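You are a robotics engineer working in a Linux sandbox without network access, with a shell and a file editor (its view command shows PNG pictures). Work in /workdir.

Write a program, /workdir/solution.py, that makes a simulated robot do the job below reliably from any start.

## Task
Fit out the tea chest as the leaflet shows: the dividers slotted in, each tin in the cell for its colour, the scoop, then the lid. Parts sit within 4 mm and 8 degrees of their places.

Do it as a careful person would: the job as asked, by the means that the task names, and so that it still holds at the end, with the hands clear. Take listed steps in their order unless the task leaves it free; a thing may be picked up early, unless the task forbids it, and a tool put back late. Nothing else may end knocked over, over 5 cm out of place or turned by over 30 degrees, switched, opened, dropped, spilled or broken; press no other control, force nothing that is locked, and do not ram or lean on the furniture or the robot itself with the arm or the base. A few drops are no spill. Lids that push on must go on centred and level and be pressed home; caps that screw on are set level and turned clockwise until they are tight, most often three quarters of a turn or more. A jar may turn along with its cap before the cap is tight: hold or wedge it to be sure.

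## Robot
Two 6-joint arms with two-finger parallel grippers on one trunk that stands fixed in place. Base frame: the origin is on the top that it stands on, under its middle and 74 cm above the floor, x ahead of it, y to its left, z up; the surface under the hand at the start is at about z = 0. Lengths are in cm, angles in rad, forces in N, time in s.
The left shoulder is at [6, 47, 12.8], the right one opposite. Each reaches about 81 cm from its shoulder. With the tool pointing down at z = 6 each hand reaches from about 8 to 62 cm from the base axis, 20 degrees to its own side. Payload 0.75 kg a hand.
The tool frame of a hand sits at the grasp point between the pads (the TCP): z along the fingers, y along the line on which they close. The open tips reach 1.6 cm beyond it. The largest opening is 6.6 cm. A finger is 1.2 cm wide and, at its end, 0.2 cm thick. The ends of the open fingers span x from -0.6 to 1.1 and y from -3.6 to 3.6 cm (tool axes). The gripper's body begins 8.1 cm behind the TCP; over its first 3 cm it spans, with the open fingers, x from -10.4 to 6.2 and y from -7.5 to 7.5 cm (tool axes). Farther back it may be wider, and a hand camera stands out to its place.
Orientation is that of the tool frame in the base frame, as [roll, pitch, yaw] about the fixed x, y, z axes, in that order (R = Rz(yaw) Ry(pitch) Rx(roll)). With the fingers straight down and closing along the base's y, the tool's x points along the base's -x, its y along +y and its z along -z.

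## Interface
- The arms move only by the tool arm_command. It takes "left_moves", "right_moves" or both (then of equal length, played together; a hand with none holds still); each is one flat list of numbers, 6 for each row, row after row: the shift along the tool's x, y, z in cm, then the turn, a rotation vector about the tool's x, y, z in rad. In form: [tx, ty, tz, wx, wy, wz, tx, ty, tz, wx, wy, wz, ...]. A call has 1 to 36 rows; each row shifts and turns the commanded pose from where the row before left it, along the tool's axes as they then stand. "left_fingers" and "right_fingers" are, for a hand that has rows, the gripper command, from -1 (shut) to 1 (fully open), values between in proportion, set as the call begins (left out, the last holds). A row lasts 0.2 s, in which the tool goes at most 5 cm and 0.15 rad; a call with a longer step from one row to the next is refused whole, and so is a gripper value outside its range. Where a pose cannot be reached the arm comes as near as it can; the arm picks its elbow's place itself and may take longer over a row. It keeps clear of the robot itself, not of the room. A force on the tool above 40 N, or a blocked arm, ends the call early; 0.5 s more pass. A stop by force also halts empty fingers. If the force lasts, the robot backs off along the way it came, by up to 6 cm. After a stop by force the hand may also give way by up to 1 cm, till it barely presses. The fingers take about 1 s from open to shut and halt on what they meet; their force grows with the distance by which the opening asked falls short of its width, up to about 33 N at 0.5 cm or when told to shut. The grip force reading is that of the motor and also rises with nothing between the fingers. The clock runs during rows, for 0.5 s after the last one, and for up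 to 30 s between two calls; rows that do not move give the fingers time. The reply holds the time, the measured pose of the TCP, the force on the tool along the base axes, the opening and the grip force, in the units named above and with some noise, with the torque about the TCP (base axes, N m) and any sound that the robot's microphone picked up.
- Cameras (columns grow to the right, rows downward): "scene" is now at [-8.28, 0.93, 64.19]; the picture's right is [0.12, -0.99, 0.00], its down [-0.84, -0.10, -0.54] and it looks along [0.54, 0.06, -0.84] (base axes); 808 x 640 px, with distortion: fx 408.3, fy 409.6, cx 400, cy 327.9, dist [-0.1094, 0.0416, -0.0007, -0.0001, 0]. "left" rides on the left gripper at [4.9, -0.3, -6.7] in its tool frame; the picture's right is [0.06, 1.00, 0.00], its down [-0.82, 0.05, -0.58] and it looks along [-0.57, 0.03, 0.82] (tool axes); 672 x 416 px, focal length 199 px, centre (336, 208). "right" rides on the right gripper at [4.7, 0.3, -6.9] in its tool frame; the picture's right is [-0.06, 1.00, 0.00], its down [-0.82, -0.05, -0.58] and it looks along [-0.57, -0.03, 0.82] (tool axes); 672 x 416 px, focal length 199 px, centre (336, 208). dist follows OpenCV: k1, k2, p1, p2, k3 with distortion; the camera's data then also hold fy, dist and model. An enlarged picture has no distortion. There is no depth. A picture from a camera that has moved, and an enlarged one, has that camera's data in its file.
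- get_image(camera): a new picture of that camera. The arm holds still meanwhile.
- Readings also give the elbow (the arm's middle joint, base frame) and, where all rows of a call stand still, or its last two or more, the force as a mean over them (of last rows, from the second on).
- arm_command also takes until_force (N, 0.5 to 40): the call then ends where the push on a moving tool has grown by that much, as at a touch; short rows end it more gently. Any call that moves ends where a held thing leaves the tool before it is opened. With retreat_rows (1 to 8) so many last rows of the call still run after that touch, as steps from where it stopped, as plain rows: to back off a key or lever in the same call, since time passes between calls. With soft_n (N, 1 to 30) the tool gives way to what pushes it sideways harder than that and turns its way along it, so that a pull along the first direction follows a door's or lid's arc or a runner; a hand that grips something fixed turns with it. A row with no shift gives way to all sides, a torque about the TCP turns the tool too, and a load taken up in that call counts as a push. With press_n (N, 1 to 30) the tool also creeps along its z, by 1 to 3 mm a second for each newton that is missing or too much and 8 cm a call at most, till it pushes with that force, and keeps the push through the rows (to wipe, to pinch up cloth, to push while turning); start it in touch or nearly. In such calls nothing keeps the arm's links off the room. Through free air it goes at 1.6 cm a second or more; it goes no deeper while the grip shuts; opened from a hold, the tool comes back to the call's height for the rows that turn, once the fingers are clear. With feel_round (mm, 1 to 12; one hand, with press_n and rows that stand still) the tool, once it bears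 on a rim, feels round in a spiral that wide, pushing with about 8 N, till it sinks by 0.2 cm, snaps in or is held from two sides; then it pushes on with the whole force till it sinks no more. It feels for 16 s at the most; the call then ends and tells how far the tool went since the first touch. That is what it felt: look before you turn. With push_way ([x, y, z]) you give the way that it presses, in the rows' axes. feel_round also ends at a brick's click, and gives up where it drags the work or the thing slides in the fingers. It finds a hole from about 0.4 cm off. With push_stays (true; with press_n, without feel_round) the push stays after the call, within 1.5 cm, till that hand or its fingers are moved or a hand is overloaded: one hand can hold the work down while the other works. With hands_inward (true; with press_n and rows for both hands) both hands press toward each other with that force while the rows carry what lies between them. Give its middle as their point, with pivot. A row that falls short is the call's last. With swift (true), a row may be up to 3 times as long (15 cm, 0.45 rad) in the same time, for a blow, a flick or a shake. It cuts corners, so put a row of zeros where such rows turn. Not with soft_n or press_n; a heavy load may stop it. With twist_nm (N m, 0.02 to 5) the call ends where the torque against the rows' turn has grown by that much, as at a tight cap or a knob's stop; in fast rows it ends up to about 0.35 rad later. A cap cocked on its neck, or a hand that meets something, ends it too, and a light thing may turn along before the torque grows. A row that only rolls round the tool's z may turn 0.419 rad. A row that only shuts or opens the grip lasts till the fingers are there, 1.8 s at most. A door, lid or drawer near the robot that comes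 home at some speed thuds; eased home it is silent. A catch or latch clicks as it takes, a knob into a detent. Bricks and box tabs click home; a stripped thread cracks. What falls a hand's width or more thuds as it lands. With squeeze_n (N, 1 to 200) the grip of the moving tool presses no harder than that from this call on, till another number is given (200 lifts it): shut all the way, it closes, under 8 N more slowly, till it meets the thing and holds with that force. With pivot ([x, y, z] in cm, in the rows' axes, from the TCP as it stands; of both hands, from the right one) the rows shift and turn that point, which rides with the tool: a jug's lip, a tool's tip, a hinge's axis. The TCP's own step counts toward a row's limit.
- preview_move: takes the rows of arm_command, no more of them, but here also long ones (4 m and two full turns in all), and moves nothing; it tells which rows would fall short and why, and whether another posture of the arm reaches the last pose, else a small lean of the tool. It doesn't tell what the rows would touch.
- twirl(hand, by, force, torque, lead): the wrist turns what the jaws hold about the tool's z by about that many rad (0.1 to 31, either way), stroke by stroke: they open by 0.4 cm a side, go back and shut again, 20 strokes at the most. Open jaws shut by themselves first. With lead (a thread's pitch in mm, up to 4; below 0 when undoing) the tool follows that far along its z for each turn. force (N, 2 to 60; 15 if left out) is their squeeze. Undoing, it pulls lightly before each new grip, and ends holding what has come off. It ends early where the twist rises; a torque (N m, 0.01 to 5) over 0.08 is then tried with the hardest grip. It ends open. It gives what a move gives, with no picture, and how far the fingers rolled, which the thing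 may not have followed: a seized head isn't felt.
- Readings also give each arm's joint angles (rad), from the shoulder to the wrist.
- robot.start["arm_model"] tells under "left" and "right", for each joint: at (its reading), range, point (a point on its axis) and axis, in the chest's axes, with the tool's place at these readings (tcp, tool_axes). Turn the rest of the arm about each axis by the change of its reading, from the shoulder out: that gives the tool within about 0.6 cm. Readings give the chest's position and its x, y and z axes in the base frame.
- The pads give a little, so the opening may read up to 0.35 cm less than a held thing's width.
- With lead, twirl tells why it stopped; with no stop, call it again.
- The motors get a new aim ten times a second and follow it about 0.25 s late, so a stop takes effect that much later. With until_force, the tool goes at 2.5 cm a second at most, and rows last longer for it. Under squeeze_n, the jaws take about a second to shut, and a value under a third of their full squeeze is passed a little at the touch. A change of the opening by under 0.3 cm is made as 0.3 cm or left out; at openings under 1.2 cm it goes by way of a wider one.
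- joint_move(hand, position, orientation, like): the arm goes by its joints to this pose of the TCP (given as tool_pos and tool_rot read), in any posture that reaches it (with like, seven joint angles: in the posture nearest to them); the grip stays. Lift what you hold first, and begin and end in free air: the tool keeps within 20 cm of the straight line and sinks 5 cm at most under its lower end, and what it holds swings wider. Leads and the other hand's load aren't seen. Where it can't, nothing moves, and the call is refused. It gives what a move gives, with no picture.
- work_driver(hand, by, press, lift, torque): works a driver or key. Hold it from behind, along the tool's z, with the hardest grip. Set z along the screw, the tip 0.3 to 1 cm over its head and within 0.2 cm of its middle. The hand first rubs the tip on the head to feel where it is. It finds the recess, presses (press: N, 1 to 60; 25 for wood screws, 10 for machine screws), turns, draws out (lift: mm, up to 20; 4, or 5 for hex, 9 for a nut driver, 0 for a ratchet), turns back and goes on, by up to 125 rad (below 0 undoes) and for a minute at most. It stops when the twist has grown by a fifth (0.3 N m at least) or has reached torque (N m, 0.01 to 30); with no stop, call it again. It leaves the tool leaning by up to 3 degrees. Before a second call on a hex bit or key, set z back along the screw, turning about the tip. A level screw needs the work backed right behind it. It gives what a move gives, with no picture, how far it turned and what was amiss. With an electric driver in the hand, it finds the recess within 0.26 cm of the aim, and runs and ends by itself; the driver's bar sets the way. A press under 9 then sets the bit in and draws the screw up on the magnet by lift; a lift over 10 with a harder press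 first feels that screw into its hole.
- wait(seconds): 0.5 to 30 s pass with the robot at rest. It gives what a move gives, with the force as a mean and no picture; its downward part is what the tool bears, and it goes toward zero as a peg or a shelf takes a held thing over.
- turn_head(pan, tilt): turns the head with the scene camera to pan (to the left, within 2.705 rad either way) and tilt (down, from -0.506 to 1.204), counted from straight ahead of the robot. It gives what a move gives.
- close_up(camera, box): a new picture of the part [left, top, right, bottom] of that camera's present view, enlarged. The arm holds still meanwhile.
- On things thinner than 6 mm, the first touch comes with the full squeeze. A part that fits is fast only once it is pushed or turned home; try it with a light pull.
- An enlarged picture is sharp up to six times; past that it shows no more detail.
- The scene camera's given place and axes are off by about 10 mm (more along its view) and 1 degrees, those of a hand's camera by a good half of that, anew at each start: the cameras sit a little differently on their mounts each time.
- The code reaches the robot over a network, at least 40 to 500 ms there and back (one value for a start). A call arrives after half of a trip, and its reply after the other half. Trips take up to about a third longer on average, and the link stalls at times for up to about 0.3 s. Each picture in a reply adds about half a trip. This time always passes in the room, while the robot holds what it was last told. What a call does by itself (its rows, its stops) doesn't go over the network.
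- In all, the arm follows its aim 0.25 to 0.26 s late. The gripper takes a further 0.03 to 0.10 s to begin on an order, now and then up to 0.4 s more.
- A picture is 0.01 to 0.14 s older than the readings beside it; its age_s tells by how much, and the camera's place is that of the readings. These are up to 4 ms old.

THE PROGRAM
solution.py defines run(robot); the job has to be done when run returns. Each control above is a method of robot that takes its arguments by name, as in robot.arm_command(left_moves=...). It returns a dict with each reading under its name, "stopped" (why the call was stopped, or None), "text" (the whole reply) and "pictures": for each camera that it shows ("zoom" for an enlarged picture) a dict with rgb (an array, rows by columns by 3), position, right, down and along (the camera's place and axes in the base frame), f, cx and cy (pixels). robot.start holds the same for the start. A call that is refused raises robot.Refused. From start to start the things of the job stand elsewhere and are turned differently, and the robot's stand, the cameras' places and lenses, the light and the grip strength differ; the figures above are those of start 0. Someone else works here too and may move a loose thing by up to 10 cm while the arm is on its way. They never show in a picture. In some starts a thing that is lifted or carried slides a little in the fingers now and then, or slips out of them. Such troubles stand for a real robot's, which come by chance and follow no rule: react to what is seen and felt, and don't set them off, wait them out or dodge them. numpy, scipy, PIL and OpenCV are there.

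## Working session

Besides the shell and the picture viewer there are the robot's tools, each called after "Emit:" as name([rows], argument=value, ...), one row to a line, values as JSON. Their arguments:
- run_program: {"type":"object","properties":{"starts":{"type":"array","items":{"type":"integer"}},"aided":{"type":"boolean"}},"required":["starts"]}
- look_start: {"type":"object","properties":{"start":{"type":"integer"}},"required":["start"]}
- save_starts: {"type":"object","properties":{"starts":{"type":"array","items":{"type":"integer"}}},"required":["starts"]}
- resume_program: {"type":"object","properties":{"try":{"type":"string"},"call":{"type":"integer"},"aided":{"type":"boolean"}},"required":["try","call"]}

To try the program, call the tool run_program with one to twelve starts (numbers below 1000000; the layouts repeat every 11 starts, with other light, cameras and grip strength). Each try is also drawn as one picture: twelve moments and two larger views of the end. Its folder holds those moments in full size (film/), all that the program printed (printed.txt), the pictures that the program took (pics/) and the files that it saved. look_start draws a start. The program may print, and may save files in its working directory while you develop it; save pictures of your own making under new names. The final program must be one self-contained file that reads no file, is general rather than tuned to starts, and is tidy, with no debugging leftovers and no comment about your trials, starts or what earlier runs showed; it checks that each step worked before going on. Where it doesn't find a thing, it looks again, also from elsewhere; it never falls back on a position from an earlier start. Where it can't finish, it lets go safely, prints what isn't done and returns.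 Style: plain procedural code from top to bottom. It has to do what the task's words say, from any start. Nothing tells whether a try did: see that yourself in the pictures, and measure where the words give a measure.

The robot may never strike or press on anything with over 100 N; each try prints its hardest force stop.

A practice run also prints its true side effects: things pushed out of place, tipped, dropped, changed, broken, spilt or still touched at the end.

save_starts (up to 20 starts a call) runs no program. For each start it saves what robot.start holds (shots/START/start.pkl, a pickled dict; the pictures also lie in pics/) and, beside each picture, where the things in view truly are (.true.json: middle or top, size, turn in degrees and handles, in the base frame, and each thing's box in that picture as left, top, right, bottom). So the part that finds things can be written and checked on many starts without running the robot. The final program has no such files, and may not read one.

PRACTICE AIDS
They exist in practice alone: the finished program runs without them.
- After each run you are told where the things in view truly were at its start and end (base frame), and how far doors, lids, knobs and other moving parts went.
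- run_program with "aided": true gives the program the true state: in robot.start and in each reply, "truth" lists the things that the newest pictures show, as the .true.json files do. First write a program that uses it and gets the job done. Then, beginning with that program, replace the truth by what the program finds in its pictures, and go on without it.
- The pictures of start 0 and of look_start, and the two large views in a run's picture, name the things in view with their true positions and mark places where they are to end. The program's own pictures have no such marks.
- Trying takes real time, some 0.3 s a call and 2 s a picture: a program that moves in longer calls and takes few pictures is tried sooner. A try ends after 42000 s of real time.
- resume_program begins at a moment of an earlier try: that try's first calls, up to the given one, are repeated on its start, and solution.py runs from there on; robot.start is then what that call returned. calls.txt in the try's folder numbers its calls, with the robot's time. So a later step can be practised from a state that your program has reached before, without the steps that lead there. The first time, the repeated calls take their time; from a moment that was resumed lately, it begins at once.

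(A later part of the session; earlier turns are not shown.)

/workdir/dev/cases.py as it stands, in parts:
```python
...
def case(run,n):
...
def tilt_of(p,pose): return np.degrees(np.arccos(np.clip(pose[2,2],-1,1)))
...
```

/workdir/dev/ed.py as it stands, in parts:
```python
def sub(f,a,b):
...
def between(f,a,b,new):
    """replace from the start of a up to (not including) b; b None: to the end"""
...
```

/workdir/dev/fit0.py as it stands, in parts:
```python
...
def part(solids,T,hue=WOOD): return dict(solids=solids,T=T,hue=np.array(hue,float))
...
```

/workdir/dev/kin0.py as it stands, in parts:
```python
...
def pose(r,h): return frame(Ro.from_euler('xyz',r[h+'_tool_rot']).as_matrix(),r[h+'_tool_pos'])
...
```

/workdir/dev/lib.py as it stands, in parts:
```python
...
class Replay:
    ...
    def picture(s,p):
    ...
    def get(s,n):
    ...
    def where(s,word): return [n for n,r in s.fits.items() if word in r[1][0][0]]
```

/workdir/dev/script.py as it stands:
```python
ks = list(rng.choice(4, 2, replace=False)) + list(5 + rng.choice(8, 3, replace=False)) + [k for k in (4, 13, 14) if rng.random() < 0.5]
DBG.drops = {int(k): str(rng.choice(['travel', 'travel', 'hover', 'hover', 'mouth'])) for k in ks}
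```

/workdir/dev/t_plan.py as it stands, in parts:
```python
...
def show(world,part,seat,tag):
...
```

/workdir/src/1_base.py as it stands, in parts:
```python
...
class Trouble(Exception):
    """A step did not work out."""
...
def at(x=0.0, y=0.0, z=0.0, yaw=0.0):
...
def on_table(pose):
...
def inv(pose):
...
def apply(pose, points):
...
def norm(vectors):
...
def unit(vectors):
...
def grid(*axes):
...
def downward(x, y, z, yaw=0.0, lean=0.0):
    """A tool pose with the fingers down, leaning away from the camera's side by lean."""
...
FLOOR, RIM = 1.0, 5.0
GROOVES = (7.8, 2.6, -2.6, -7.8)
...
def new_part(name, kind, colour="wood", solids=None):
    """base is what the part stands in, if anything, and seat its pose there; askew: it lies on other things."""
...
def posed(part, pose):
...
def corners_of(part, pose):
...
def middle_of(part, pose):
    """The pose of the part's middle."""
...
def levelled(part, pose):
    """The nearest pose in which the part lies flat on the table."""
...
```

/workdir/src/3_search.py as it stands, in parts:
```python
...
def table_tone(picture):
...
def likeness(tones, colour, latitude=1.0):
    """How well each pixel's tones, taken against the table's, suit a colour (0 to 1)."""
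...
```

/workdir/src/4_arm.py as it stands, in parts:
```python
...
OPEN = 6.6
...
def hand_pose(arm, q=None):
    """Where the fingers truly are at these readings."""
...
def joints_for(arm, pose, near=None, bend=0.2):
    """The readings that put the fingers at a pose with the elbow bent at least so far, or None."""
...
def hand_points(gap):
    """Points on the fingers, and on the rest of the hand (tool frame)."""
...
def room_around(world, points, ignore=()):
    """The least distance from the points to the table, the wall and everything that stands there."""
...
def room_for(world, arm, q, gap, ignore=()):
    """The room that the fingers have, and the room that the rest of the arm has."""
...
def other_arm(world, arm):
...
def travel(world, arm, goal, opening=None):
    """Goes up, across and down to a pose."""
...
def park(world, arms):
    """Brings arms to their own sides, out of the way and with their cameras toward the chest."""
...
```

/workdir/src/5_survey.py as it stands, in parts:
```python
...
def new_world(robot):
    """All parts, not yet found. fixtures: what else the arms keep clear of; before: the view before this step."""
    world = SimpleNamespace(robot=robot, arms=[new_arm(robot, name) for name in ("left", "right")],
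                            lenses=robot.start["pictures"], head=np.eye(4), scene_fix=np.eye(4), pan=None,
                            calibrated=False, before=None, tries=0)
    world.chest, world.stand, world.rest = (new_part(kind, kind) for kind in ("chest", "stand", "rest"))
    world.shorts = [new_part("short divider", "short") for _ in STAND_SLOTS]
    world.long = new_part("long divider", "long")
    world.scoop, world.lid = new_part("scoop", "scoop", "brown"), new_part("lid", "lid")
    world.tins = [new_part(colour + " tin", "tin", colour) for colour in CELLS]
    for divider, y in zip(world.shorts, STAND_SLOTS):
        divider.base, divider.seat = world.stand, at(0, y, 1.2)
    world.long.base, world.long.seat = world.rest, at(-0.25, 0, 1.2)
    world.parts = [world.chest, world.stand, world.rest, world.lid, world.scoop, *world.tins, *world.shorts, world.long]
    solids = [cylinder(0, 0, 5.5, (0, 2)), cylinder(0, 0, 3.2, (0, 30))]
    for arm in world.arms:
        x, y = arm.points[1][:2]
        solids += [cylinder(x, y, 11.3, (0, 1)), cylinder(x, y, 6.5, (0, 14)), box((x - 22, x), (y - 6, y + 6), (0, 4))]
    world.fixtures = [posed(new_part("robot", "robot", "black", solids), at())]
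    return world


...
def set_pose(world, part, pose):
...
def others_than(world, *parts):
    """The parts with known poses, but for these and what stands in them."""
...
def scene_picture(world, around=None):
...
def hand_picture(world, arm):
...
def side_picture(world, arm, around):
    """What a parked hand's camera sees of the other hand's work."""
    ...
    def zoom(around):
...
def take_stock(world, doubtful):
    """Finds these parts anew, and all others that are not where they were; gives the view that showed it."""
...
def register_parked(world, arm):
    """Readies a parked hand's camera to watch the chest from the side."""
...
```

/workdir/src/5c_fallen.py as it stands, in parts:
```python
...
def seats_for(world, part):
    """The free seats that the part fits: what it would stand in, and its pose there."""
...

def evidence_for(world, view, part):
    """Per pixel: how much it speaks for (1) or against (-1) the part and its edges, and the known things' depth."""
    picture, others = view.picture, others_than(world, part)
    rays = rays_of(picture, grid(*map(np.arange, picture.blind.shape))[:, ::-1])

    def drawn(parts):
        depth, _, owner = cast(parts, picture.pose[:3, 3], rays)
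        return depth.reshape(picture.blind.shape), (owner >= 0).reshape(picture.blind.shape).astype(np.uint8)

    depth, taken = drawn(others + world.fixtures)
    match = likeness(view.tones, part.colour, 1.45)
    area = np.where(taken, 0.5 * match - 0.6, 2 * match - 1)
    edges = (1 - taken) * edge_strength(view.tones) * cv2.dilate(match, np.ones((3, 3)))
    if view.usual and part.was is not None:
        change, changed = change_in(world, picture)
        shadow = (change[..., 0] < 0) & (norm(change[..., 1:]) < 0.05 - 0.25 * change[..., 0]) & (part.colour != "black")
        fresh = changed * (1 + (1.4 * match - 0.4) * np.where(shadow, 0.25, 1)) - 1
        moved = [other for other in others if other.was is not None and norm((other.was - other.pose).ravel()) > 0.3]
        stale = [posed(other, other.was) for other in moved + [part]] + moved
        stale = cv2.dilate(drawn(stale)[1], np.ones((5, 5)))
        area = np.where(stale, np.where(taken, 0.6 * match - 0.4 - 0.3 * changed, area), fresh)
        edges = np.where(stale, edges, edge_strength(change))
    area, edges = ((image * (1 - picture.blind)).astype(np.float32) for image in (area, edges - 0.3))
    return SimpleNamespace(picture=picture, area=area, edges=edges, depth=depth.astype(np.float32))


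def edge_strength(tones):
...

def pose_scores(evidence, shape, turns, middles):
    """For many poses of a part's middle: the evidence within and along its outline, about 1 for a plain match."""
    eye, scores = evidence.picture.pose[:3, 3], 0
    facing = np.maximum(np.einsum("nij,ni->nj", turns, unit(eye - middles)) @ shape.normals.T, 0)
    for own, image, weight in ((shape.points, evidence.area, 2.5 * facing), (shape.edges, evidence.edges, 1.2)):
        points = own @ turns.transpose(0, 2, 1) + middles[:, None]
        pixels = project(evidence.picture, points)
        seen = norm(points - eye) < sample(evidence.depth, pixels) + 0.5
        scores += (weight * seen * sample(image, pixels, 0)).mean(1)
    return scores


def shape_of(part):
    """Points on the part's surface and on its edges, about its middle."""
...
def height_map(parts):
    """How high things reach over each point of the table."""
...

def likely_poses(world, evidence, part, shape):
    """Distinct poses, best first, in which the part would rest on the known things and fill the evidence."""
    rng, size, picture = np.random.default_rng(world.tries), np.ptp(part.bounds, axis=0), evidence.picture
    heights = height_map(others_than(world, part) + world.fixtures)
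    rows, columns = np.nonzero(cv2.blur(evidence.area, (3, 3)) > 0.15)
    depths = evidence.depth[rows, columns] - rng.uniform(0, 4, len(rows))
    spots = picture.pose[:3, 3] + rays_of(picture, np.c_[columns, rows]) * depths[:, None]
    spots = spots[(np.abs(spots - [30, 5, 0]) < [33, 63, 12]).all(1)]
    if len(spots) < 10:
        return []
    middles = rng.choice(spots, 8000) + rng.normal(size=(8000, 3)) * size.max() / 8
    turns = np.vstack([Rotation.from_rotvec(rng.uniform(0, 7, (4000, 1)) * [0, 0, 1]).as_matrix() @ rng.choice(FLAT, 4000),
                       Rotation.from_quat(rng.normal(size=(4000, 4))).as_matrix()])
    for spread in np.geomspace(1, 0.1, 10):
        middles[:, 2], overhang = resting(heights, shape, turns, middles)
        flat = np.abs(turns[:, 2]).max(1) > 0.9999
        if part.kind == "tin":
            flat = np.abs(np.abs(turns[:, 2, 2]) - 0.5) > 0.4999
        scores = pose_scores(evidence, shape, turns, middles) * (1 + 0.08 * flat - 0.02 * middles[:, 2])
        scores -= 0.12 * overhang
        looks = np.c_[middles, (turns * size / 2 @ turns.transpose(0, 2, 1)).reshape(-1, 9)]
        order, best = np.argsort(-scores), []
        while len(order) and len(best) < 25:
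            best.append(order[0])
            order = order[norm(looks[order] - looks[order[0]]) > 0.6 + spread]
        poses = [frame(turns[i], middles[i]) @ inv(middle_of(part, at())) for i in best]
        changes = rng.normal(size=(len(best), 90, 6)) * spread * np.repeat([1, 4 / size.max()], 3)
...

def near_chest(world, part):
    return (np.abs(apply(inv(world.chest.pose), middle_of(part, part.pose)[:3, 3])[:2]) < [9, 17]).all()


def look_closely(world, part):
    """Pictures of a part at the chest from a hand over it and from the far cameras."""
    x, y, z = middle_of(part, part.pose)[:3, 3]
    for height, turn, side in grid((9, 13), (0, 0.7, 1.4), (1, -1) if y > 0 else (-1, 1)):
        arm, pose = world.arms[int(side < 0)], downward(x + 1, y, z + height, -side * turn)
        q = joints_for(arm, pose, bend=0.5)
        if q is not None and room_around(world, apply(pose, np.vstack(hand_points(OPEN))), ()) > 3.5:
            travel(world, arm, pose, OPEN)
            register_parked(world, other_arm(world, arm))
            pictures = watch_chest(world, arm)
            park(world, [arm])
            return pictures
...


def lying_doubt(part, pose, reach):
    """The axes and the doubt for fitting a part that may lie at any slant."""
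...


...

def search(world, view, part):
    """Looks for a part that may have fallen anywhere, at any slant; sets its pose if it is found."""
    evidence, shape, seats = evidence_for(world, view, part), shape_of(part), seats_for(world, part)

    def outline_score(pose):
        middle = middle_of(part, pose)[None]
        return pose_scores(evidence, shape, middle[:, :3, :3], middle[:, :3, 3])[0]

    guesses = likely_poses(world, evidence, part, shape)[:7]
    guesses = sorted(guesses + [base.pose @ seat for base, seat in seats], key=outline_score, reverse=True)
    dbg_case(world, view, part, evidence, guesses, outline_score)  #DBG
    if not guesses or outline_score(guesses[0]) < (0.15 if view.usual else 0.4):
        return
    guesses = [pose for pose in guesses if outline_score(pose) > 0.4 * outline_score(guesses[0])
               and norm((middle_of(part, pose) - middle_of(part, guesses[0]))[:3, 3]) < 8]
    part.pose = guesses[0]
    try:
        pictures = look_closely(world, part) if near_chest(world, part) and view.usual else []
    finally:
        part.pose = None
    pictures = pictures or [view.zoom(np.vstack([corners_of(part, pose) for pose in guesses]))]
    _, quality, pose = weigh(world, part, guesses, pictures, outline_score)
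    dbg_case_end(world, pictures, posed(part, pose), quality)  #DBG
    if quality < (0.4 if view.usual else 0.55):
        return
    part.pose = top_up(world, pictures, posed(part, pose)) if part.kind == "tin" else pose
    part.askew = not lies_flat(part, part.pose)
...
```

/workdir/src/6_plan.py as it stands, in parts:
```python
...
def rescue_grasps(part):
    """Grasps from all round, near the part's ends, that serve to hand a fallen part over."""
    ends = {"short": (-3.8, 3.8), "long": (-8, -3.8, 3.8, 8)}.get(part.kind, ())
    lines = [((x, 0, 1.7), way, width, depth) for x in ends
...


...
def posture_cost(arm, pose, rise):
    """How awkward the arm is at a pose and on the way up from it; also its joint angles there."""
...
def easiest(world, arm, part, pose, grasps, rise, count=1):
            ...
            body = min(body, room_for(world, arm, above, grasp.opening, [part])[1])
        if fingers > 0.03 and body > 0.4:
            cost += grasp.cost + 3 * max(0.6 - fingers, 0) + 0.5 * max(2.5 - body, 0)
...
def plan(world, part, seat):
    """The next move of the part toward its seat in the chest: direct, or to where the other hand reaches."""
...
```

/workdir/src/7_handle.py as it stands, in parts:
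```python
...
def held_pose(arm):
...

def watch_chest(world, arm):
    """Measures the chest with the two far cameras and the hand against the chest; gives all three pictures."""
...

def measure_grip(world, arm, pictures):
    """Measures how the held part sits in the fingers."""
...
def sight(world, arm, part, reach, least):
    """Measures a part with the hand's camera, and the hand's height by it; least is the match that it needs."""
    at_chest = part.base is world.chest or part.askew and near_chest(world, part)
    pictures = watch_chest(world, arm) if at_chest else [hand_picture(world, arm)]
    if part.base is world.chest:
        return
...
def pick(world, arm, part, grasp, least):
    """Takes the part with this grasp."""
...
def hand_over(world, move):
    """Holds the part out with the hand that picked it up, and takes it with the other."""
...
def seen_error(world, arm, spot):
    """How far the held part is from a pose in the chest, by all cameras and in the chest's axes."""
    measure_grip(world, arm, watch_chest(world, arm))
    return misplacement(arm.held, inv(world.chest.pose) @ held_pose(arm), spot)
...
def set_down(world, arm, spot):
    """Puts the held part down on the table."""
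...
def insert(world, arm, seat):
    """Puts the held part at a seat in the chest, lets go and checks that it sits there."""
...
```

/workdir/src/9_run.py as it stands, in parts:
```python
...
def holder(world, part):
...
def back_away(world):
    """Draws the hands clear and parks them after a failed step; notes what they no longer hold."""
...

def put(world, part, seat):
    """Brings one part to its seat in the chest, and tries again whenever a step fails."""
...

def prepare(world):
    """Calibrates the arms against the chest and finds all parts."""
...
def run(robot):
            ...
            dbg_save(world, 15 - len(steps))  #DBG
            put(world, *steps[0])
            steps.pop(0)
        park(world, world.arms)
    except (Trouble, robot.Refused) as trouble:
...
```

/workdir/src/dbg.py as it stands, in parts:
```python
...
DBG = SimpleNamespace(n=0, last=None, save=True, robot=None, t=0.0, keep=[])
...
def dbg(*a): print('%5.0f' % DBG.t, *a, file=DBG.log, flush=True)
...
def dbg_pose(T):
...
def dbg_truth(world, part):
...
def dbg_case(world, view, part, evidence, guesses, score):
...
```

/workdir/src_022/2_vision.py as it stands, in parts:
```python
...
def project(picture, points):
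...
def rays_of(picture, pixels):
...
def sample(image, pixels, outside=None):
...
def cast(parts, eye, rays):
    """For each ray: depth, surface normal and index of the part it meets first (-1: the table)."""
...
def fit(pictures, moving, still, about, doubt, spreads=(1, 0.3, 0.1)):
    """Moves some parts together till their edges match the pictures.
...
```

View /tmp/v.png

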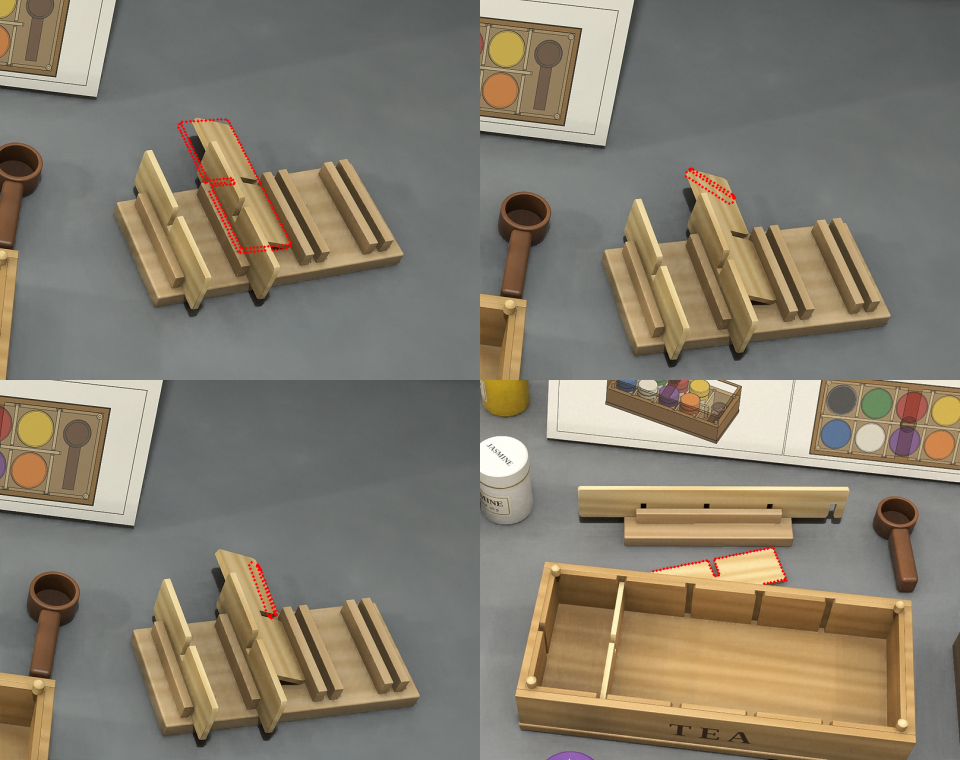

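```bash
cd /workdir && cat dev/lib.py | head -40; cat > dev/t39.py <<'E'
import sys; sys.path.insert(0,'/workdir/dev')
from cases import *
w,v,p,t,rest=case('024_start39',1); pics,pose,ch=rest
p.pose=levelled(p,pose); p.askew=False
print(dbg_pose(middle_of(p,p.pose)), dbg_pose(w.chest.pose), dbg_pose(w.rest.pose), dbg_pose(w.fixtures[1].pose))
for arm in w.arms:
    arm.drift=np.eye(4)
    for g in rescue_grasps(p):
        h=p.pose@g.hold
        if h[2,2]>-0.6: continue
        c,q=posture_cost(arm,h,4.5)
        if q is None or c==np.inf: continue
        f,b=room_for(w,arm,q,g.opening,[p])
        if f>-0.25: print(arm.name,dbg_pose(g.hold),'%.1f'%g.opening,g.press,'c %.2f f %.2f b %.2f'%(c,f,b))
E
python3 dev/t39.py
```

```text
import glob,pickle,sys
text='\n\n'.join(open(f).read() for f in sorted(glob.glob('/workdir/src/[0-9]*.py'))).replace('#DBGHEAD',open('/workdir/src/dbg.py').read())
exec(compile(text,'lib','exec'))
class Fake:
    class Refused(Exception): pass
    def __init__(s,n): s.start=pickle.load(open('/workdir/shots/%d/start.pkl'%n,'rb'))
    def joint_move(s,**k): return {**s.start,'stopped':None}

import os,cv2
class Replay:
    def __init__(s,run):
        s.d=sorted(glob.glob('/workdir/runs/%s*'%run))[0]; s.fits={}
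        with open(s.d+'/fits.pkl','rb') as f:
            while True:
                try: r=pickle.load(f); s.fits[r[0]]=r[1:]
                except EOFError: break
        if not os.path.exists(s.d+'/keys.pkl'):
            pickle.dump({int(cv2.imread(f).astype(int).sum()):f for f in glob.glob(s.d+'/pics/*.png')},open(s.d+'/keys.pkl','wb'))
        s.keys=pickle.load(open(s.d+'/keys.pkl','rb'))
    def picture(s,p):
        rgb=cv2.imread(s.keys[p['key']])[...,::-1].copy(); T=p['pose']
        pic=new_picture(dict(rgb=rgb,right=T[:3,0],down=T[:3,1],along=T[:3,2],position=T[:3,3],f=p['focal'],cx=p['centre'][0]+.5,cy=p['centre'][1]+.5))
        pic.blind=np.frombuffer(zlib.decompress(p['blind']),np.uint8).reshape(rgb.shape[:2]).copy(); pic.file=s.keys[p['key']]; return pic
    def get(s,n):
        ps,mv,st,about,doubt,spreads=s.fits[n]
        mk=lambda L:[posed(new_part(a,b,c),d) for a,b,c,d in L]
        return [s.picture(p) for p in ps],mk(mv),mk(st),about,doubt,spreads
    def where(s,word): return [n for n,r in s.fits.items() if word in r[1][0][0]]
(39.86 0.77 0.20 | -90.0 0.0 -68.4) (29.96 0.17 0.00 | 0.0 0.0 -0.1) (45.52 2.12 0.00 | 0.0 0.0 97.3) (54.16 -3.72 0.89 | 0.6 29.2 1.3)
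left (-4.41 -1.48 1.70 | 90.0 0.0 157.5) 5.2 0.45 c 0.03 f -0.06 b 0.50
left (-4.41 -1.48 1.70 | 90.0 0.0 157.5) 4.3 0.45 c 0.03 f -0.06 b 0.50
left (-4.41 -1.48 1.70 | -90.0 0.0 -22.5) 5.2 0.45 c 0.43 f -0.06 b 1.45
left (-4.41 -1.48 1.70 | -90.0 0.0 -22.5) 4.3 0.45 c 0.43 f -0.06 b 1.45
left (-3.80 -1.60 1.70 | 90.0 0.0 180.0) 5.2 0.45 c 0.01 f -0.24 b 2.30
left (-3.80 -1.60 1.70 | -90.0 0.0 0.0) 5.2 0.45 c 0.48 f -0.24 b 2.45
left (3.19 -1.48 1.70 | 90.0 0.0 157.5) 5.2 0.45 c 0.01 f -0.06 b 0.76
left (3.19 -1.48 1.70 | 90.0 0.0 157.5) 4.3 0.45 c 0.01 f -0.06 b 0.76
left (3.19 -1.48 1.70 | -90.0 0.0 -22.5) 5.2 0.45 c 0.46 f -0.06 b 0.80
left (3.19 -1.48 1.70 | -90.0 0.0 -22.5) 4.3 0.45 c 0.46 f -0.06 b 0.80
right (-3.19 -1.48 1.70 | 90.0 0.0 -157.5) 5.2 0.45 c 0.36 f -0.06 b 0.58
right (-3.19 -1.48 1.70 | 90.0 0.0 -157.5) 4.3 0.45 c 0.36 f -0.06 b 0.58
right (-3.19 -1.48 1.70 | -90.0 0.0 22.5) 5.2 0.45 c 0.21 f -0.06 b 0.89
right (-3.19 -1.48 1.70 | -90.0 0.0 22.5) 4.3 0.45 c 0.21 f -0.06 b 0.84
right (-2.67 -1.13 1.70 | 90.0 0.0 -135.0) 5.2 0.45 c 0.28 f -0.19 b -0.29
right (-2.67 -1.13 1.70 | 90.0 0.0 -135.0) 4.3 0.45 c 0.28 f -0.19 b -0.29
right (-2.67 -1.13 1.70 | -90.0 0.0 45.0) 5.2 0.45 c 0.30 f -0.19 b -0.23
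right (-2.67 -1.13 1.70 | -90.0 0.0 45.0) 4.3 0.45 c 0.30 f -0.19 b -0.12
right (3.80 -1.60 1.70 | 90.0 0.0 180.0) 4.3 0.45 c 0.48 f -0.11 b 2.30
right (3.80 -1.60 1.70 | -90.0 0.0 0.0) 4.3 0.45 c 0.29 f -0.11 b 2.30
right (4.41 -1.48 1.70 | 90.0 0.0 -157.5) 5.2 0.45 c 0.23 f -0.06 b 2.02
right (4.41 -1.48 1.70 | 90.0 0.0 -157.5) 4.3 0.45 c 0.23 f -0.06 b 1.70
right (4.41 -1.48 1.70 | -90.0 0.0 22.5) 5.2 0.45 c 0.13 f -0.06 b 1.48
right (4.41 -1.48 1.70 | -90.0 0.0 22.5) 4.3 0.45 c 0.13 f -0.06 b 1.48
right (4.93 -1.13 1.70 | 90.0 0.0 -135.0) 5.2 0.45 c 0.26 f -0.19 b -0.29
right (4.93 -1.13 1.70 | 90.0 0.0 -135.0) 4.3 0.45 c 0.26 f -0.19 b -0.29
right (4.93 -1.13 1.70 | -90.0 0.0 45.0) 5.2 0.45 c 0.34 f -0.19 b 0.77
right (4.93 -1.13 1.70 | -90.0 0.0 45.0) 4.3 0.45 c 0.34 f -0.19 b 0.77
```

```bash
cd /workdir && ls runs/*/case*.pkl | sed 's/\/case.*//' | uniq -c; cat dev/ed.py; grep -n "fit " runs/024_start38/log.txt | awk '$1>205' | head -20 | cut -c1-150
```

```text
      2 runs/023_start37
      8 runs/023_start38
      5 runs/023_start39
      9 runs/023_start40
      6 runs/024_start37
      3 runs/024_start38
      3 runs/024_start39
      7 runs/024_start40
def sub(f,a,b):
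    s=open('/workdir/src/'+f).read(); assert s.count(a)==1,(f,a,s.count(a)); open('/workdir/src/'+f,'w').write(s.replace(a,b))
def between(f,a,b,new):
    """replace from the start of a up to (not including) b; b None: to the end"""
    s=open('/workdir/src/'+f).read(); i=s.index(a); j=len(s) if b is None else s.index(b,i+1); open('/workdir/src/'+f,'w').write(s[:i]+new+s[j:])
2:   11    fit 1 leaflet q 1.00 n 104 [-2.99  1.13  0.21] [ 0.7   0.7  -1.26]
4:   11    fit 2 chest q 0.97 n 229 [-1.35 -0.88  1.03] [ 0.29 -0.52 -0.91]
6:   11    fit 3 chest q 0.97 n 1223 [ 0.05  0.03 -0.08] [ 0.33 -0.08  0.17]
20:   69    fit 14 chest q 0.89 n 399 [-0.11  0.35 -0.15] [-0.85 -1.18 -0.49]
21:   69    fit 15 chest q 0.93 n 228 [ 0.16  0.35 -0.12] [-0.88 -0.78 -1.21]
22:   69    fit 16 chest q 0.90 n 258 [ 0.29  0.09 -0.26] [-0.56  0.78 -1.06]
23:   69    fit 17 chest q 0.87 n 164 [ 0.38  0.07 -0.09] [-0.78 -0.34 -0.7 ]
25:   69    fit 18 chest q 0.93 n 341 [-0.02  0.03  0.  ] [0.09 0.29 0.02]
26:   69    fit 19 chest q 0.91 n 433 [ 0.02  0.03 -0.  ] [ 0.06 -0.24  0.01]
27:   69    fit 20 chest q 0.88 n 311 [ 0.05 -0.04 -0.02] [-0.02 -0.02  0.02]
28:   69    fit 21 chest q 0.87 n 405 [ 0.01  0.05 -0.06] [ 0.14 -0.   -0.18]
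29:   69    fit 22 chest q 0.92 n 230 [-0.03 -0.04  0.  ] [0.01 0.02 0.01]
30:   69    fit 23 chest q 0.91 n 243 [-0.07  0.08 -0.03] [ 0.26  0.41 -0.01]
31:   69    fit 24 chest q 0.90 n 192 [-0.04 -0.01  0.05] [-0.05 -0.19 -0.03]
32:   69    fit 25 chest q 0.90 n 289 [ 0.02 -0.01 -0.03] [0.08 0.15 0.05]
33:   69    fit 26 chest q 0.91 n 423 [ 0.03 -0.02 -0.03] [-0.14 -0.1   0.04]
34:   69    fit 27 chest q 0.94 n 327 [ 0.04  0.02 -0.01] [ 0.1  -0.11 -0.01]
35:   69    fit 28 chest q 0.89 n 399 [0.   0.   0.02] [-0.01 -0.05  0.  ]
36:   69    fit 29 chest q 0.93 n 228 [ 0.02 -0.    0.05] [-0.05 -0.03 -0.03]
37:   69    fit 30 chest q 0.90 n 271 [-0.14 -0.04 -0.08] [-0.04  0.73 -0.06]
```

```bash
cd /workdir && python3 - <<'E'
import sys; sys.path.insert(0,'dev')
from ed import *
sub('6_plan.py','if fingers > 0.03 and body > 0.4:','if fingers > 0.03 - 0.3 * grasp.press and body > 0.4:')
sub('6_plan.py','ends = {"short": (-3.8, 3.8), "long": (-8, -3.8, 3.8, 8)}.get(part.kind, ())',
 'ends = {"short": (-4.5, -3.6, -2.2, 2.2, 3.6, 4.5), "long": (-9.5, -7.2, -2.2, 3, 8, 10)}.get(part.kind, ())')
# several views
sub('5c_fallen.py','''def pose_scores(evidence, shape, turns, middles):
    """For many poses of a part's middle: the evidence within and along its outline, about 1 for a plain match."""
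    eye, scores = evidence.picture.pose[:3, 3], 0
    facing = np.maximum(np.einsum("nij,ni->nj", turns, unit(eye - middles)) @ shape.normals.T, 0)
    for own, image, weight in ((shape.points, evidence.area, 2.5 * facing), (shape.edges, evidence.edges, 1.2)):
        points = own @ turns.transpose(0, 2, 1) + middles[:, None]
        pixels = project(evidence.picture, points)
        seen = norm(points - eye) < sample(evidence.depth, pixels) + 0.5
        scores += (weight * seen * sample(image, pixels, 0)).mean(1)
    return scores
''','''def pose_scores(evidences, shape, turns, middles):
    """For many poses of a part's middle: the evidence within and along its outline, about 1 for a plain match."""
    scores = 0
    for evidence in evidences:
        eye = evidence.picture.pose[:3, 3]
        facing = np.maximum(np.einsum("nij,ni->nj", turns, unit(eye - middles)) @ shape.normals.T, 0)
        for own, image, weight in ((shape.points, evidence.area, 2.5 * facing), (shape.edges, evidence.edges, 1.2)):
            points = own @ turns.transpose(0, 2, 1) + middles[:, None]
            pixels = project(evidence.picture, points)
            seen = norm(points - eye) < sample(evidence.depth, pixels) + 0.5
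            scores += (weight * seen * sample(image, pixels, 0)).mean(1)
    return scores / len(evidences)
''')
E
awk '$1>=206 && $1<=275' runs/024_start38/log.txt | grep -v guess | awk '/SEARCHED/{p=1} p' | grep -n "fit\|TROUBLE" | awk '{print}' | grep -v "n [0-9][0-9][0-9][0-9] " | cut -c1-120 | head -20
```

```text
4:  218    fit 152 short_divider q 0.46 n 94 [-0.5   0.31  0.97] [-4.54 -1.36  1.02]
5:  220    fit 153 short_divider q 0.43 n 90 [ 0.   -0.04  0.13] [-0.83  0.05 -0.19]
9:  228 TROUBLE the fingers missed the short divider
13:  235    fit 155 stand q 0.84 n 939 [-0.66  1.27  0.01] [-0.04 -0.02 -3.82]
17:  235    fit 156 short_divider q 0.39 n 175 [-0.05 -0.1  -0.03] [-13.42  -2.     1.54]
18:  235    fit 157 short_divider q 0.46 n 172 [-0.06  0.15  0.07] [-13.74   1.93  -1.49]
19:  235    fit 158 short_divider q 0.44 n 177 [0.04 0.07 0.11] [-8.1  -3.15  1.37]
20:  235    fit 159 short_divider q 0.47 n 173 [ 0.09 -0.28 -0.15] [-1.58  3.1  -1.48]
21:  235    fit 160 short_divider q 0.46 n 178 [-0.04 -0.02  0.01] [-9.14 -2.54  1.28]
22:  235    fit 161 short_divider q 0.44 n 174 [-0.06  0.16  0.12] [-9.72  2.69 -1.52]
23:  235    fit 162 short_divider q 0.44 n 175 [-0.12 -0.25 -0.25] [-2.92  0.77 -1.29]
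24:  235    fit 163 short_divider q 0.47 n 171 [ 0.08 -0.1  -0.18] [-1.87  3.08 -1.61]
25:  235    fit 164 short_divider q 0.11 n 80 [ 0.01 -0.15  0.1 ] [-0.9   0.52  0.7 ]
26:  235    fit 165 short_divider q 0.65 n 100 [ 0.01 -0.16  0.07] [ 3.96 -1.77 -2.64]
27:  235    fit 166 short_divider q 0.55 n 134 [-0.01  0.   -0.09] [-6.36  0.27 -2.13]
28:  235    fit 167 short_divider q 0.41 n 138 [ 0.01  0.01 -0.19] [5.01 2.22 1.16]
29:  235    fit 168 short_divider q 0.40 n 174 [-0.08 -0.18 -0.03] [-17.85  -1.38  -1.79]
30:  235    fit 169 short_divider q 0.45 n 163 [ 0.07 -0.25 -0.39] [-20.49   1.52   1.57]
33:  248    fit 170 short_divider q 0.52 n 83 [0.2  0.62 0.05] [ 1.55  2.58 -6.43]
34:  250    fit 171 short_divider q 0.21 n 91 [ 0.   -0.    0.17] [-0.42  0.27 -0.26]
```

```bash
cd /workdir && python3 - <<'E'
import sys; sys.path.insert(0,'dev')
from ed import *
between('5c_fallen.py','def likely_poses(','    middles = rng.choice(spots','''def likely_poses(world, evidences, part, shape):
    """Distinct poses, best first, in which the part would rest on the known things and fill the evidence."""
    rng, size, picture = np.random.default_rng(world.tries), np.ptp(part.bounds, axis=0), evidences[0].picture
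    heights = height_map(others_than(world, part) + world.fixtures)
    rows, columns = np.nonzero(cv2.blur(evidences[0].area, (3, 3)) > 0.15)
    depths = evidences[0].depth[rows, columns] - rng.uniform(0, 4, len(rows))
    spots = picture.pose[:3, 3] + rays_of(picture, np.c_[columns, rows]) * depths[:, None]
    spots = spots[(np.abs(spots - [30, 5, 0]) < [33, 63, 12]).all(1)]
    if len(spots) < 10:
        return []
''')
sub('5c_fallen.py','scores = pose_scores(evidence, shape, turns, middles) * (1','scores = pose_scores(evidences, shape, turns, middles) * (1')
E
cat > dev/t_multi.py <<'E'
import sys; sys.path.insert(0,'/workdir/dev')
from cases import *
def hv(p): return SimpleNamespace(picture=p,tones=p.tones-table_tone(p),usual=False)
def test(run,n,hand=None,c=None):
    w,v,p,t,rest=case(run,n)
    if len(rest)<3: return
    pics,pose,ch=rest
    if hand is None:
        if len(pics)<2: return
        hand=[pics[0]]; set_pose(w,w.chest,ch)
    w.fixtures[0]=posed(new_part('robot','robot','black',[s for s in w.fixtures[0].solids if s[1][1,2]<40]),at())
    known=[middle_of(o,o.pose)[:3,3] for o in w.parts if o is not p and o.kind==p.kind and o.pose is not None]
    t=[x for x in t if not any(norm(k-x['centre'])<1.5 for k in known)]
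    if not t: return
    c=np.array(t[0]['centre'])+np.r_[w.chest.pose[:2,3]-[30.5,5*round(w.chest.pose[1,3]/5)],0]
    e0=evidence_for(w,v,p); es=[evidence_for(w,hv(h),p) for h in hand]; sh=shape_of(p); print(run,n,p.name,c,t[0]['tilt'])
    for ev in ([e0],[e0]+es):
        t0=time.time(); poses=likely_poses(w,ev,p,sh)[:7]
        def sc(pose): m=middle_of(p,pose)[None]; return pose_scores(ev,sh,m[:,:3,:3],m[:,:3,3])[0]
        poses=sorted(poses,key=sc,reverse=True)
        print('    ',' '.join('%.2f:%.1f/%.0f'%(sc(g),norm(middle_of(p,g)[:3,3]-c),tilt_of(p,g)) for g in poses[:6]),'%.0fs'%(time.time()-t0))
    return w,p,es,poses
if __name__=='__main__':
    r=Replay('024_start38'); test('024_start38',1,[r.get(152)[0][0]])
    for run,ns in (('024_start37',(1,3,4,6)),('024_start40',(1,2,4,7)),('024_start39',(1,)),('023_start38',range(1,9)),('023_start40',range(1,10,2))):
        for n in ns: test(run,n)
E
python3 dev/t_multi.py
```

```text
024_start38 1 short divider [ 47.57 -18.28   2.1 ] 115
     0.84:4.3/104 0.82:4.4/90 0.79:5.5/90 0.78:4.9/90 0.77:4.2/90 0.76:3.9/90 2s
     0.43:0.5/124 0.41:1.1/61 0.41:1.7/69 0.41:0.8/126 0.40:0.6/129 0.40:1.1/48 4s
024_start37 1 short divider [29.54  2.34  4.4 ] 3
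     0.77:2.3/97 0.75:0.7/16 0.75:2.3/76 0.74:0.4/25 0.72:2.3/90 0.72:0.2/16 2s
     0.28:24.1/165 0.27:23.4/147 0.27:23.9/148 0.27:24.3/21 0.26:24.4/180 0.26:23.8/179 4s
024_start37 3 long divider [29.65 12.37  2.7 ] 0
     0.88:3.0/30 0.86:3.0/27 0.85:2.5/28 0.84:3.2/36 0.83:2.5/32 0.81:2.7/24 5s
     0.20:1.8/167 0.19:2.2/14 0.19:3.0/23 0.18:2.5/12 0.18:2.4/15 0.18:2.3/27 7s
024_start37 4 yellow tin [26.85  5.28  6.  ] 51
     1.13:0.1/124 1.10:0.9/117 1.06:1.4/127 1.03:2.8/0 1.02:1.6/140 0.94:0.7/0 3s
     0.44:0.2/127 0.35:2.7/0 0.35:1.7/167 0.35:0.6/72 0.33:0.6/154 0.30:0.5/61 4s
024_start37 6 orange tin [27.05  5.01  4.1 ] 0
     0.98:2.6/21 0.94:3.2/18 0.92:1.7/12 0.91:2.8/133 0.91:2.2/126 0.88:1.0/0 3s
     0.28:2.1/166 0.26:1.4/167 0.24:3.4/166 0.23:1.0/180 0.23:0.2/180 0.20:0.6/166 4s
024_start40 1 short divider [30.78  8.    3.  ] 3
     0.83:1.6/24 0.83:2.3/16 0.80:1.5/12 0.78:2.8/12 0.72:0.5/1 0.72:1.3/1 2s
     0.23:33.0/168 0.23:33.1/7 0.23:32.6/171 0.22:32.5/162 0.21:33.4/15 0.21:32.9/163 3s
024_start40 2 short divider [29.81 -4.55  3.4 ] 90
     0.93:0.7/84 0.90:1.2/94 0.89:0.2/92 0.85:0.6/94 0.82:0.6/85 0.81:0.8/90 2s
     0.25:29.5/169 0.25:29.5/164 0.24:29.8/169 0.23:29.1/166 0.22:29.6/169 0.22:29.9/180 3s
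024_start40 4 red tin [33.44  0.31  4.1 ] 0
     0.91:2.7/143 0.88:2.1/134 0.87:3.1/151 0.87:4.1/154 0.85:2.3/128 0.79:0.1/0 3s
     0.19:2.4/23 0.18:0.1/0 0.17:0.9/13 0.17:1.7/20 0.16:4.1/154 0.15:2.1/130 4s
024_start40 7 scoop [ 31.   -10.11   2.  ] 0
     0.83:3.8/79 0.81:3.9/80 0.79:3.0/91 0.79:2.4/95 0.79:2.8/88 0.77:1.7/75 2s
     0.16:3.7/96 0.15:3.1/89 0.14:3.5/84 0.14:2.7/92 0.14:3.9/81 0.14:3.2/92 3s
023_start38 5 black tin [33.87 20.29  4.1 ] 0
     0.76:3.0/139 0.71:4.1/152 0.70:2.8/141 0.69:4.7/144 0.63:2.1/141 0.62:2.3/139 3s
     0.10:3.1/43 0.08:2.4/150 0.06:4.2/153 0.05:3.3/155 0.05:0.7/178 0.04:1.7/162 4s
```

```bash
cd /workdir && python3 - <<'E'
import sys; sys.path.insert(0,'dev')
from ed import *
between('5c_fallen.py','def evidence_for(','    if view.usual and part.was','''def evidence_for(world, view, part):
    """Per pixel: how much it speaks for (1) or against (-1) the part and its edges, and the known things' depth."""
    picture, others = view.picture, others_than(world, part)
    rays = rays_of(picture, grid(*map(np.arange, picture.blind.shape))[:, ::-1])

    def drawn(parts):
        depth, normal, owner = (a.reshape(*picture.blind.shape, -1) for a in cast(parts, picture.pose[:3, 3], rays))
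        faces = np.dstack([normal, owner, 5 * np.log(depth)]).astype(np.float32)
        creases = norm(cv2.morphologyEx(faces, cv2.MORPH_GRADIENT, np.ones((5, 5)))) > 0.7
        return depth[..., 0], (owner[..., 0] >= 0).astype(np.uint8), creases

    depth, taken, creases = drawn(others + world.fixtures)
    match = likeness(view.tones, part.colour, 1.45)
    area = np.where(taken, 0.5 * match - 0.6, 2 * match - 1)
    edges = np.where(creases, 0.15, edge_strength(view.tones) * cv2.dilate(match, np.ones((3, 3))))
''')
sub('5c_fallen.py','def likely_poses(world, evidences, part, shape):','def likely_poses(world, evidences, part, shape, middle, reach):')
sub('5c_fallen.py','spots[(np.abs(spots - [30, 5, 0]) < [33, 63, 12]).all(1)]','spots[(np.abs(spots - middle) < reach).all(1)]')
E
sed -i 's/likely_poses(w,ev,p,sh)\[:7\]/likely_poses(w,ev,p,sh,*(([30,5,0],[33,63,12]) if len(ev)==1 else (middle_of(p,poses[0])[:3,3],7)))[:7]/' dev/t_multi.py; python3 dev/t_multi.py
```

```text
024_start38 1 short divider [ 47.57 -18.28   2.1 ] 115
     0.84:4.0/107 0.83:4.6/104 0.82:4.6/90 0.80:5.2/90 0.79:4.1/90 0.77:5.2/0 2s
     0.50:0.6/51 0.49:1.3/46 0.49:1.1/48 0.49:1.6/41 0.49:2.3/48 0.49:0.4/54 4s
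024_start37 1 short divider [29.54  2.34  4.4 ] 3
     0.75:2.3/98 0.74:2.3/75 0.74:2.7/100 0.74:2.3/104 0.73:2.2/90 0.71:2.0/90 2s
     0.36:3.0/73 0.33:2.4/73 0.30:2.8/78 0.30:2.2/88 0.29:2.5/83 0.29:2.2/79 4s
024_start37 3 long divider [29.65 12.37  2.7 ] 0
     0.88:3.0/30 0.86:3.0/27 0.85:2.5/28 0.84:3.2/36 0.83:2.5/32 0.81:2.7/24 5s
     0.46:1.9/167 0.45:2.0/169 0.44:2.5/16 0.44:1.7/23 0.44:2.4/15 0.43:2.2/20 8s
024_start37 4 yellow tin [26.85  5.28  6.  ] 51
     1.13:0.1/124 1.10:0.9/117 1.06:1.4/127 1.03:2.8/0 1.02:1.6/140 0.94:0.7/0 3s
     0.68:0.1/127 0.52:1.7/8 0.52:0.7/119 0.52:2.2/170 0.48:0.8/120 0.46:0.8/0 4s
024_start37 6 orange tin [27.05  5.01  4.1 ] 0
     0.98:2.6/21 0.94:3.2/18 0.92:1.7/12 0.91:2.8/133 0.91:2.2/126 0.88:1.0/0 3s
     0.51:0.1/0 0.46:1.8/12 0.45:0.9/0 0.44:2.5/12 0.41:1.4/167 0.41:1.6/7 5s
024_start40 1 short divider [30.78  8.    3.  ] 3
     0.83:1.6/24 0.83:2.3/16 0.80:1.5/12 0.78:2.8/12 0.72:0.5/1 0.72:1.3/1 2s
     0.42:3.7/83 0.41:3.9/75 0.41:3.7/78 0.41:1.0/166 0.37:3.4/90 0.36:1.4/180 4s
024_start40 2 short divider [29.81 -4.55  3.4 ] 90
     0.93:0.7/84 0.90:1.2/94 0.89:0.2/92 0.85:0.6/94 0.82:0.6/85 0.81:0.8/90 3s
     0.42:0.3/88 0.36:0.9/93 0.35:3.3/106 0.34:3.3/107 0.34:0.7/98 0.33:3.5/80 4s
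024_start40 4 red tin [33.44  0.31  4.1 ] 0
     0.91:2.7/143 0.88:2.1/134 0.87:3.1/151 0.87:4.1/154 0.85:2.3/128 0.79:0.1/0 3s
     0.46:0.1/0 0.35:1.4/162 0.35:0.8/11 0.34:2.3/136 0.33:2.9/155 0.32:0.9/169 5s
024_start40 7 scoop [ 31.   -10.11   2.  ] 0
     0.83:3.8/79 0.81:3.9/80 0.79:3.0/91 0.79:2.4/95 0.79:2.8/88 0.77:1.7/75 2s
     0.46:0.2/0 0.46:3.2/91 0.45:3.5/106 0.44:3.5/88 0.44:0.6/10 0.44:3.5/80 3s
023_start38 5 black tin [33.87 20.29  4.1 ] 0
     0.76:3.0/139 0.71:4.1/152 0.70:2.8/141 0.69:4.7/144 0.63:2.1/141 0.62:2.3/139 3s
     0.28:0.1/0 0.23:2.9/36 0.23:1.5/162 0.22:2.7/149 0.19:4.2/27 0.19:3.7/151 5s
```

```bash
cd /workdir && python3 - <<'E'
import sys,re; sys.path.insert(0,'dev')
from ed import *
between('5c_fallen.py','def near_chest(','def lying_doubt(','''def neighbour(world, part):
    """The chest, a rack or the lid, if the part is close by it; else None."""
    for other in (world.chest, world.stand, world.rest, world.lid):
        if other is not part and other.pose is not None and other.base is None and other.pose[2, 2] > 0.999:
            offset = apply(inv(other.pose), middle_of(part, part.pose)[:3, 3])
            if (np.abs(offset[:2]) < other.bounds[1, :2] + 4.5).all():
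                return other
    return None


def look_closely(world, part):
    """Pictures from a hand over the part and from the far cameras, if it lies by something that they can go by."""
    anchor, (x, y, z) = neighbour(world, part), middle_of(part, part.pose)[:3, 3]
    for height, turn, side in grid((9, 13), (0, 0.7, 1.4), (1, -1) if y > 0 else (-1, 1)) if anchor else ():
        arm, pose = world.arms[int(side < 0)], downward(x + 1, y, z + height, -side * turn)
        q = joints_for(arm, pose, bend=0.5)
        if q is not None and room_around(world, apply(pose, np.vstack(hand_points(OPEN))), ()) > 3.5:
            travel(world, arm, pose, OPEN)
            register_parked(world, other_arm(world, arm))
            pictures = watch(world, arm, anchor, part)
            park(world, [arm])
            return pictures
    return []


''')
between('5c_fallen.py','def search(','    _, quality, pose = weigh','''def search(world, view, part):
    """Looks for a part that may have fallen anywhere, at any slant; sets its pose if it is found."""
    evidences, shape, seats = [evidence_for(world, view, part)], shape_of(part), seats_for(world, part)

    def outline_score(pose):
        middle = middle_of(part, pose)[None]
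        return pose_scores(evidences, shape, middle[:, :3, :3], middle[:, :3, 3])[0]

    guesses = likely_poses(world, evidences, part, shape, [30, 5, 0], [33, 63, 12])[:7]
    guesses = sorted(guesses + [base.pose @ seat for base, seat in seats], key=outline_score, reverse=True)
    dbg_case(world, view, part, evidences, guesses, outline_score)  #DBG
    if not guesses or outline_score(guesses[0]) < (0.15 if view.usual else 0.4):
        return
    middle = middle_of(part, guesses[0])[:3, 3]
    guesses = [pose for pose in guesses if outline_score(pose) > 0.4 * outline_score(guesses[0])
               and norm(middle_of(part, pose)[:3, 3] - middle) < 8]
    part.pose = guesses[0]
    try:
        pictures = look_closely(world, part) if view.usual else []
    finally:
        part.pose = None
    if pictures:
        close = SimpleNamespace(picture=pictures[0], tones=pictures[0].tones - table_tone(pictures[0]), usual=False)
        guesses += likely_poses(world, evidences + [evidence_for(world, close, part)], part, shape, middle, 7)[:6]
    pictures = pictures or [view.zoom(np.vstack([corners_of(part, pose) for pose in guesses]))]
''')
between('7_handle.py','def watch_chest(','def measure_grip(','''def watch(world, arm, anchor, beside=None):
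    """Measures the chest, or another anchor, with the two far cameras and the hand against it; gives all three pictures."""
    held = [] if arm.held is None else [posed(arm.held, held_pose(arm))]
    around = np.vstack([corners_of(part, part.pose) for part in [anchor, beside or anchor] + held])
    firm = [anchor] + [part for part in world.shorts + [world.long] if part.base is anchor]
    still = [part for part in world.parts if part.pose is not None and all(part is not one for one in firm)] + held
    doubt, far = np.array([0.15, 0.15, 0.03, 0.001, 0.001, 0.006]) * (1 if anchor is world.chest else 3), []
    for picture in (side_picture(world, other_arm(world, arm), around), scene_picture(world, around)):
        motion, quality = fit([picture], firm, still, anchor.pose, doubt, (1, 0.3))
        if quality > 0.45:
            far.append((picture, motion @ anchor.pose))
    if far:
        set_pose(world, anchor, on_table(far[0][1]))
    elif anchor is world.chest:
        raise Trouble("the chest is not where it was")
    for picture, seen in far:
        picture.pose = anchor.pose @ inv(seen) @ picture.pose
    view = hand_picture(world, arm)
    hand = hand_pose(arm)
    motion, quality = fit([view], firm, still, hand, np.repeat([0.25, 0.008], 3), (1, 0.3))
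    if quality < 0.5 and not arm.sure:
        motion, quality = fit([view], firm, still, hand, np.repeat([0.8, 0.025], 3))
    if quality < 0.35 and not arm.sure:
        raise Trouble("the %s is not where it was" % anchor.name)
    if quality > 0.5 or not arm.sure:
        arm.drift, view.pose, arm.sure = inv(motion) @ arm.drift, inv(motion) @ view.pose, True
    return [view] + [picture for picture, _ in far]


''')
sub('7_handle.py','''    at_chest = part.base is world.chest or part.askew and near_chest(world, part)
    pictures = watch_chest(world, arm) if at_chest else [hand_picture(world, arm)]
''','''    anchor = neighbour(world, part) if part.askew or part.base is world.chest else None
    pictures = watch(world, arm, anchor, part) if anchor else [hand_picture(world, arm)]
''')
sub('7_handle.py','measure_grip(world, arm, watch_chest(world, arm))','measure_grip(world, arm, watch(world, arm, world.chest))')
sub('7_handle.py','pictures = watch_chest(world, arm)\n','pictures = watch(world, arm, chest)\n')
E
grep -n "watch_chest\|near_chest" src/*.py; sed -n 1,200p src/9_run.py | grep -n "def run" 
```

```text
99:def run(robot):
```

```bash
cd /workdir && python3 - <<'E'
import sys,re; sys.path.insert(0,'dev')
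from ed import *
between('9_run.py','def put(','def prepare(','''def put(world, part, seat, may_wait):
    """Brings one part to its seat in the chest, and tries again whenever a step fails.

    Gives False if the part may wait and lies so awkwardly that others had better go first.
    """
    world.tries, failed, move = 0, False, None
    for attempt in range(12):
        try:
            if failed:
                back_away(world)
            in_rack = part.base is not None and part.base is not world.chest and world.tries < 3
            view = take_stock(world, [part.base if in_rack else part] if failed else [])
            if failed: dbg_truth(world, part)  #DBG
            failed = False
            if attempt == 0 and world.waiting is None:
                world.before = view.picture
                for other in world.parts:
                    other.was = other.pose
            if world.chest.pose is None:
                raise Trouble("the chest is not to be seen")
            if holder(world, part) is None:
                if part.base is world.chest and norm((part.seat - seat)[:3, 3]) < 0.1:
                    return True
                if may_wait and world.tries > 2 and (part.pose is None or neighbour(world, part) is not world.chest):
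                    return False
                if part.pose is None:
                    raise Trouble("the %s is not to be seen" % part.name)
                t0 = time.process_time()  #DBG
                move = plan(world, part, seat)
                dbg('PLAN', part.name, move.picker.name, 'HANDOVER' * (move.picker is not move.placer), 'cost %.2f' % move.cost, 'hold', dbg_pose(move.grasp.hold), move.grasp.opening, 'to', dbg_pose(move.spot), '%.1fs' % (time.process_time() - t0))  #DBG
                pick(world, move.picker, part, move.grasp, 0.35 if world.tries else 0.55)
            if holder(world, part) is not move.placer:
                hand_over(world, move)
            if move.base is None:
                set_down(world, move.placer, move.spot)
            else:
                insert(world, move.placer, move.spot)
                if norm((move.spot - seat)[:3, 3]) < 0.1:
                    return True
        except (Trouble, world.robot.Refused) as trouble:
            print("trying again:", trouble)
            dbg('TROUBLE', trouble)  #DBG
            world.tries, failed = world.tries + 1, True
            if world.tries == 7:
                break
            if world.tries == 5 and DBG.drops: break  #DBG
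    raise Trouble("the %s could not be put in its place" % part.name)


''')
sub('9_run.py','''            put(world, *steps[0])
            steps.pop(0)
''','''            part, seat = steps[0]
            alike = sum(other.kind == part.kind for other, _ in steps[1:])
            if put(world, part, seat, alike > 0 and world.waiting is None):
                world.waiting = None if world.waiting is part else world.waiting
            else:
                world.waiting = part
                steps.insert(alike + 1, (part, seat))
                dbg('TROUBLE postponed', part.name)  #DBG
            steps.pop(0)
''')
sub('5_survey.py','calibrated=False, before=None, tries=0)','calibrated=False, before=None, waiting=None, tries=0)')
sub('5_survey.py','''    """All parts, not yet found. fixtures: what else the arms keep clear of; before: the view before this step."""''',
'''    """All parts, not yet found.

    fixtures: what else the arms keep clear of; before: the view before this step; waiting: a part put off till later.
    """''')
E
python3 build.py && python3 - <<'E'
import sys; sys.path.insert(0,'/workdir/dev')
from cases import *
import t_plan
w,v,p,t,rest=case('024_start39',1); pics,pose,ch=rest
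p.pose=levelled(p,pose); p.askew=False
t_plan.show(w,p,at(0,GROOVES[1],FLOOR),'39')
E
```

```text
2112 lines
39 right left 3.76 (5.11 -1.48 1.70 | 90.0 0.0 -157.5) 5.2 (26.10 -0.54 14.33 | -43.1 -9.0 -22.5) (0.00 2.60 1.00 | 0.0 0.0 0.0) 2.3s
```

```bash
cd /workdir && cat >> dev/script.py <<'E'
r2 = np.random.default_rng(sum(DBG.drops) + 1)
for k in (13, 14): DBG.drops.setdefault(k, str(r2.choice(['travel', 'travel', 'hover'])))
E
cat dev/rec.py
```

```text
import sys,glob,re
# prints the recovery episodes of runs: python3 dev/rec.py RUN [v]
v=len(sys.argv)>2
for d in sorted(glob.glob('/workdir/runs/%s*'%sys.argv[1])):
    print('==',d.split('/')[-1]); on=False
    for l in open(d+'/log.txt'):
        w=l.split()
        if len(w)<2: continue
        if w[1] in('TROUBLE','displaced'): on=True
        if on and (w[1] in ('TROUBLE','CASE','SEARCHED','TRUTH','PLAN','PLACED','rings','NOT','route') or v and w[1] in('pick','down','gap','meet','guess') or w[1]=='displaced' and ',' in l):
            print(re.sub(r'(\.\d)\d',r'\1',re.sub(' +',' ',l.strip())).replace(' divider','').replace(' tea','')[:150] if w[1]!='guess' else re.sub(' +',' ',l.strip()))
        if w[1]=='PLACED': on=False
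```

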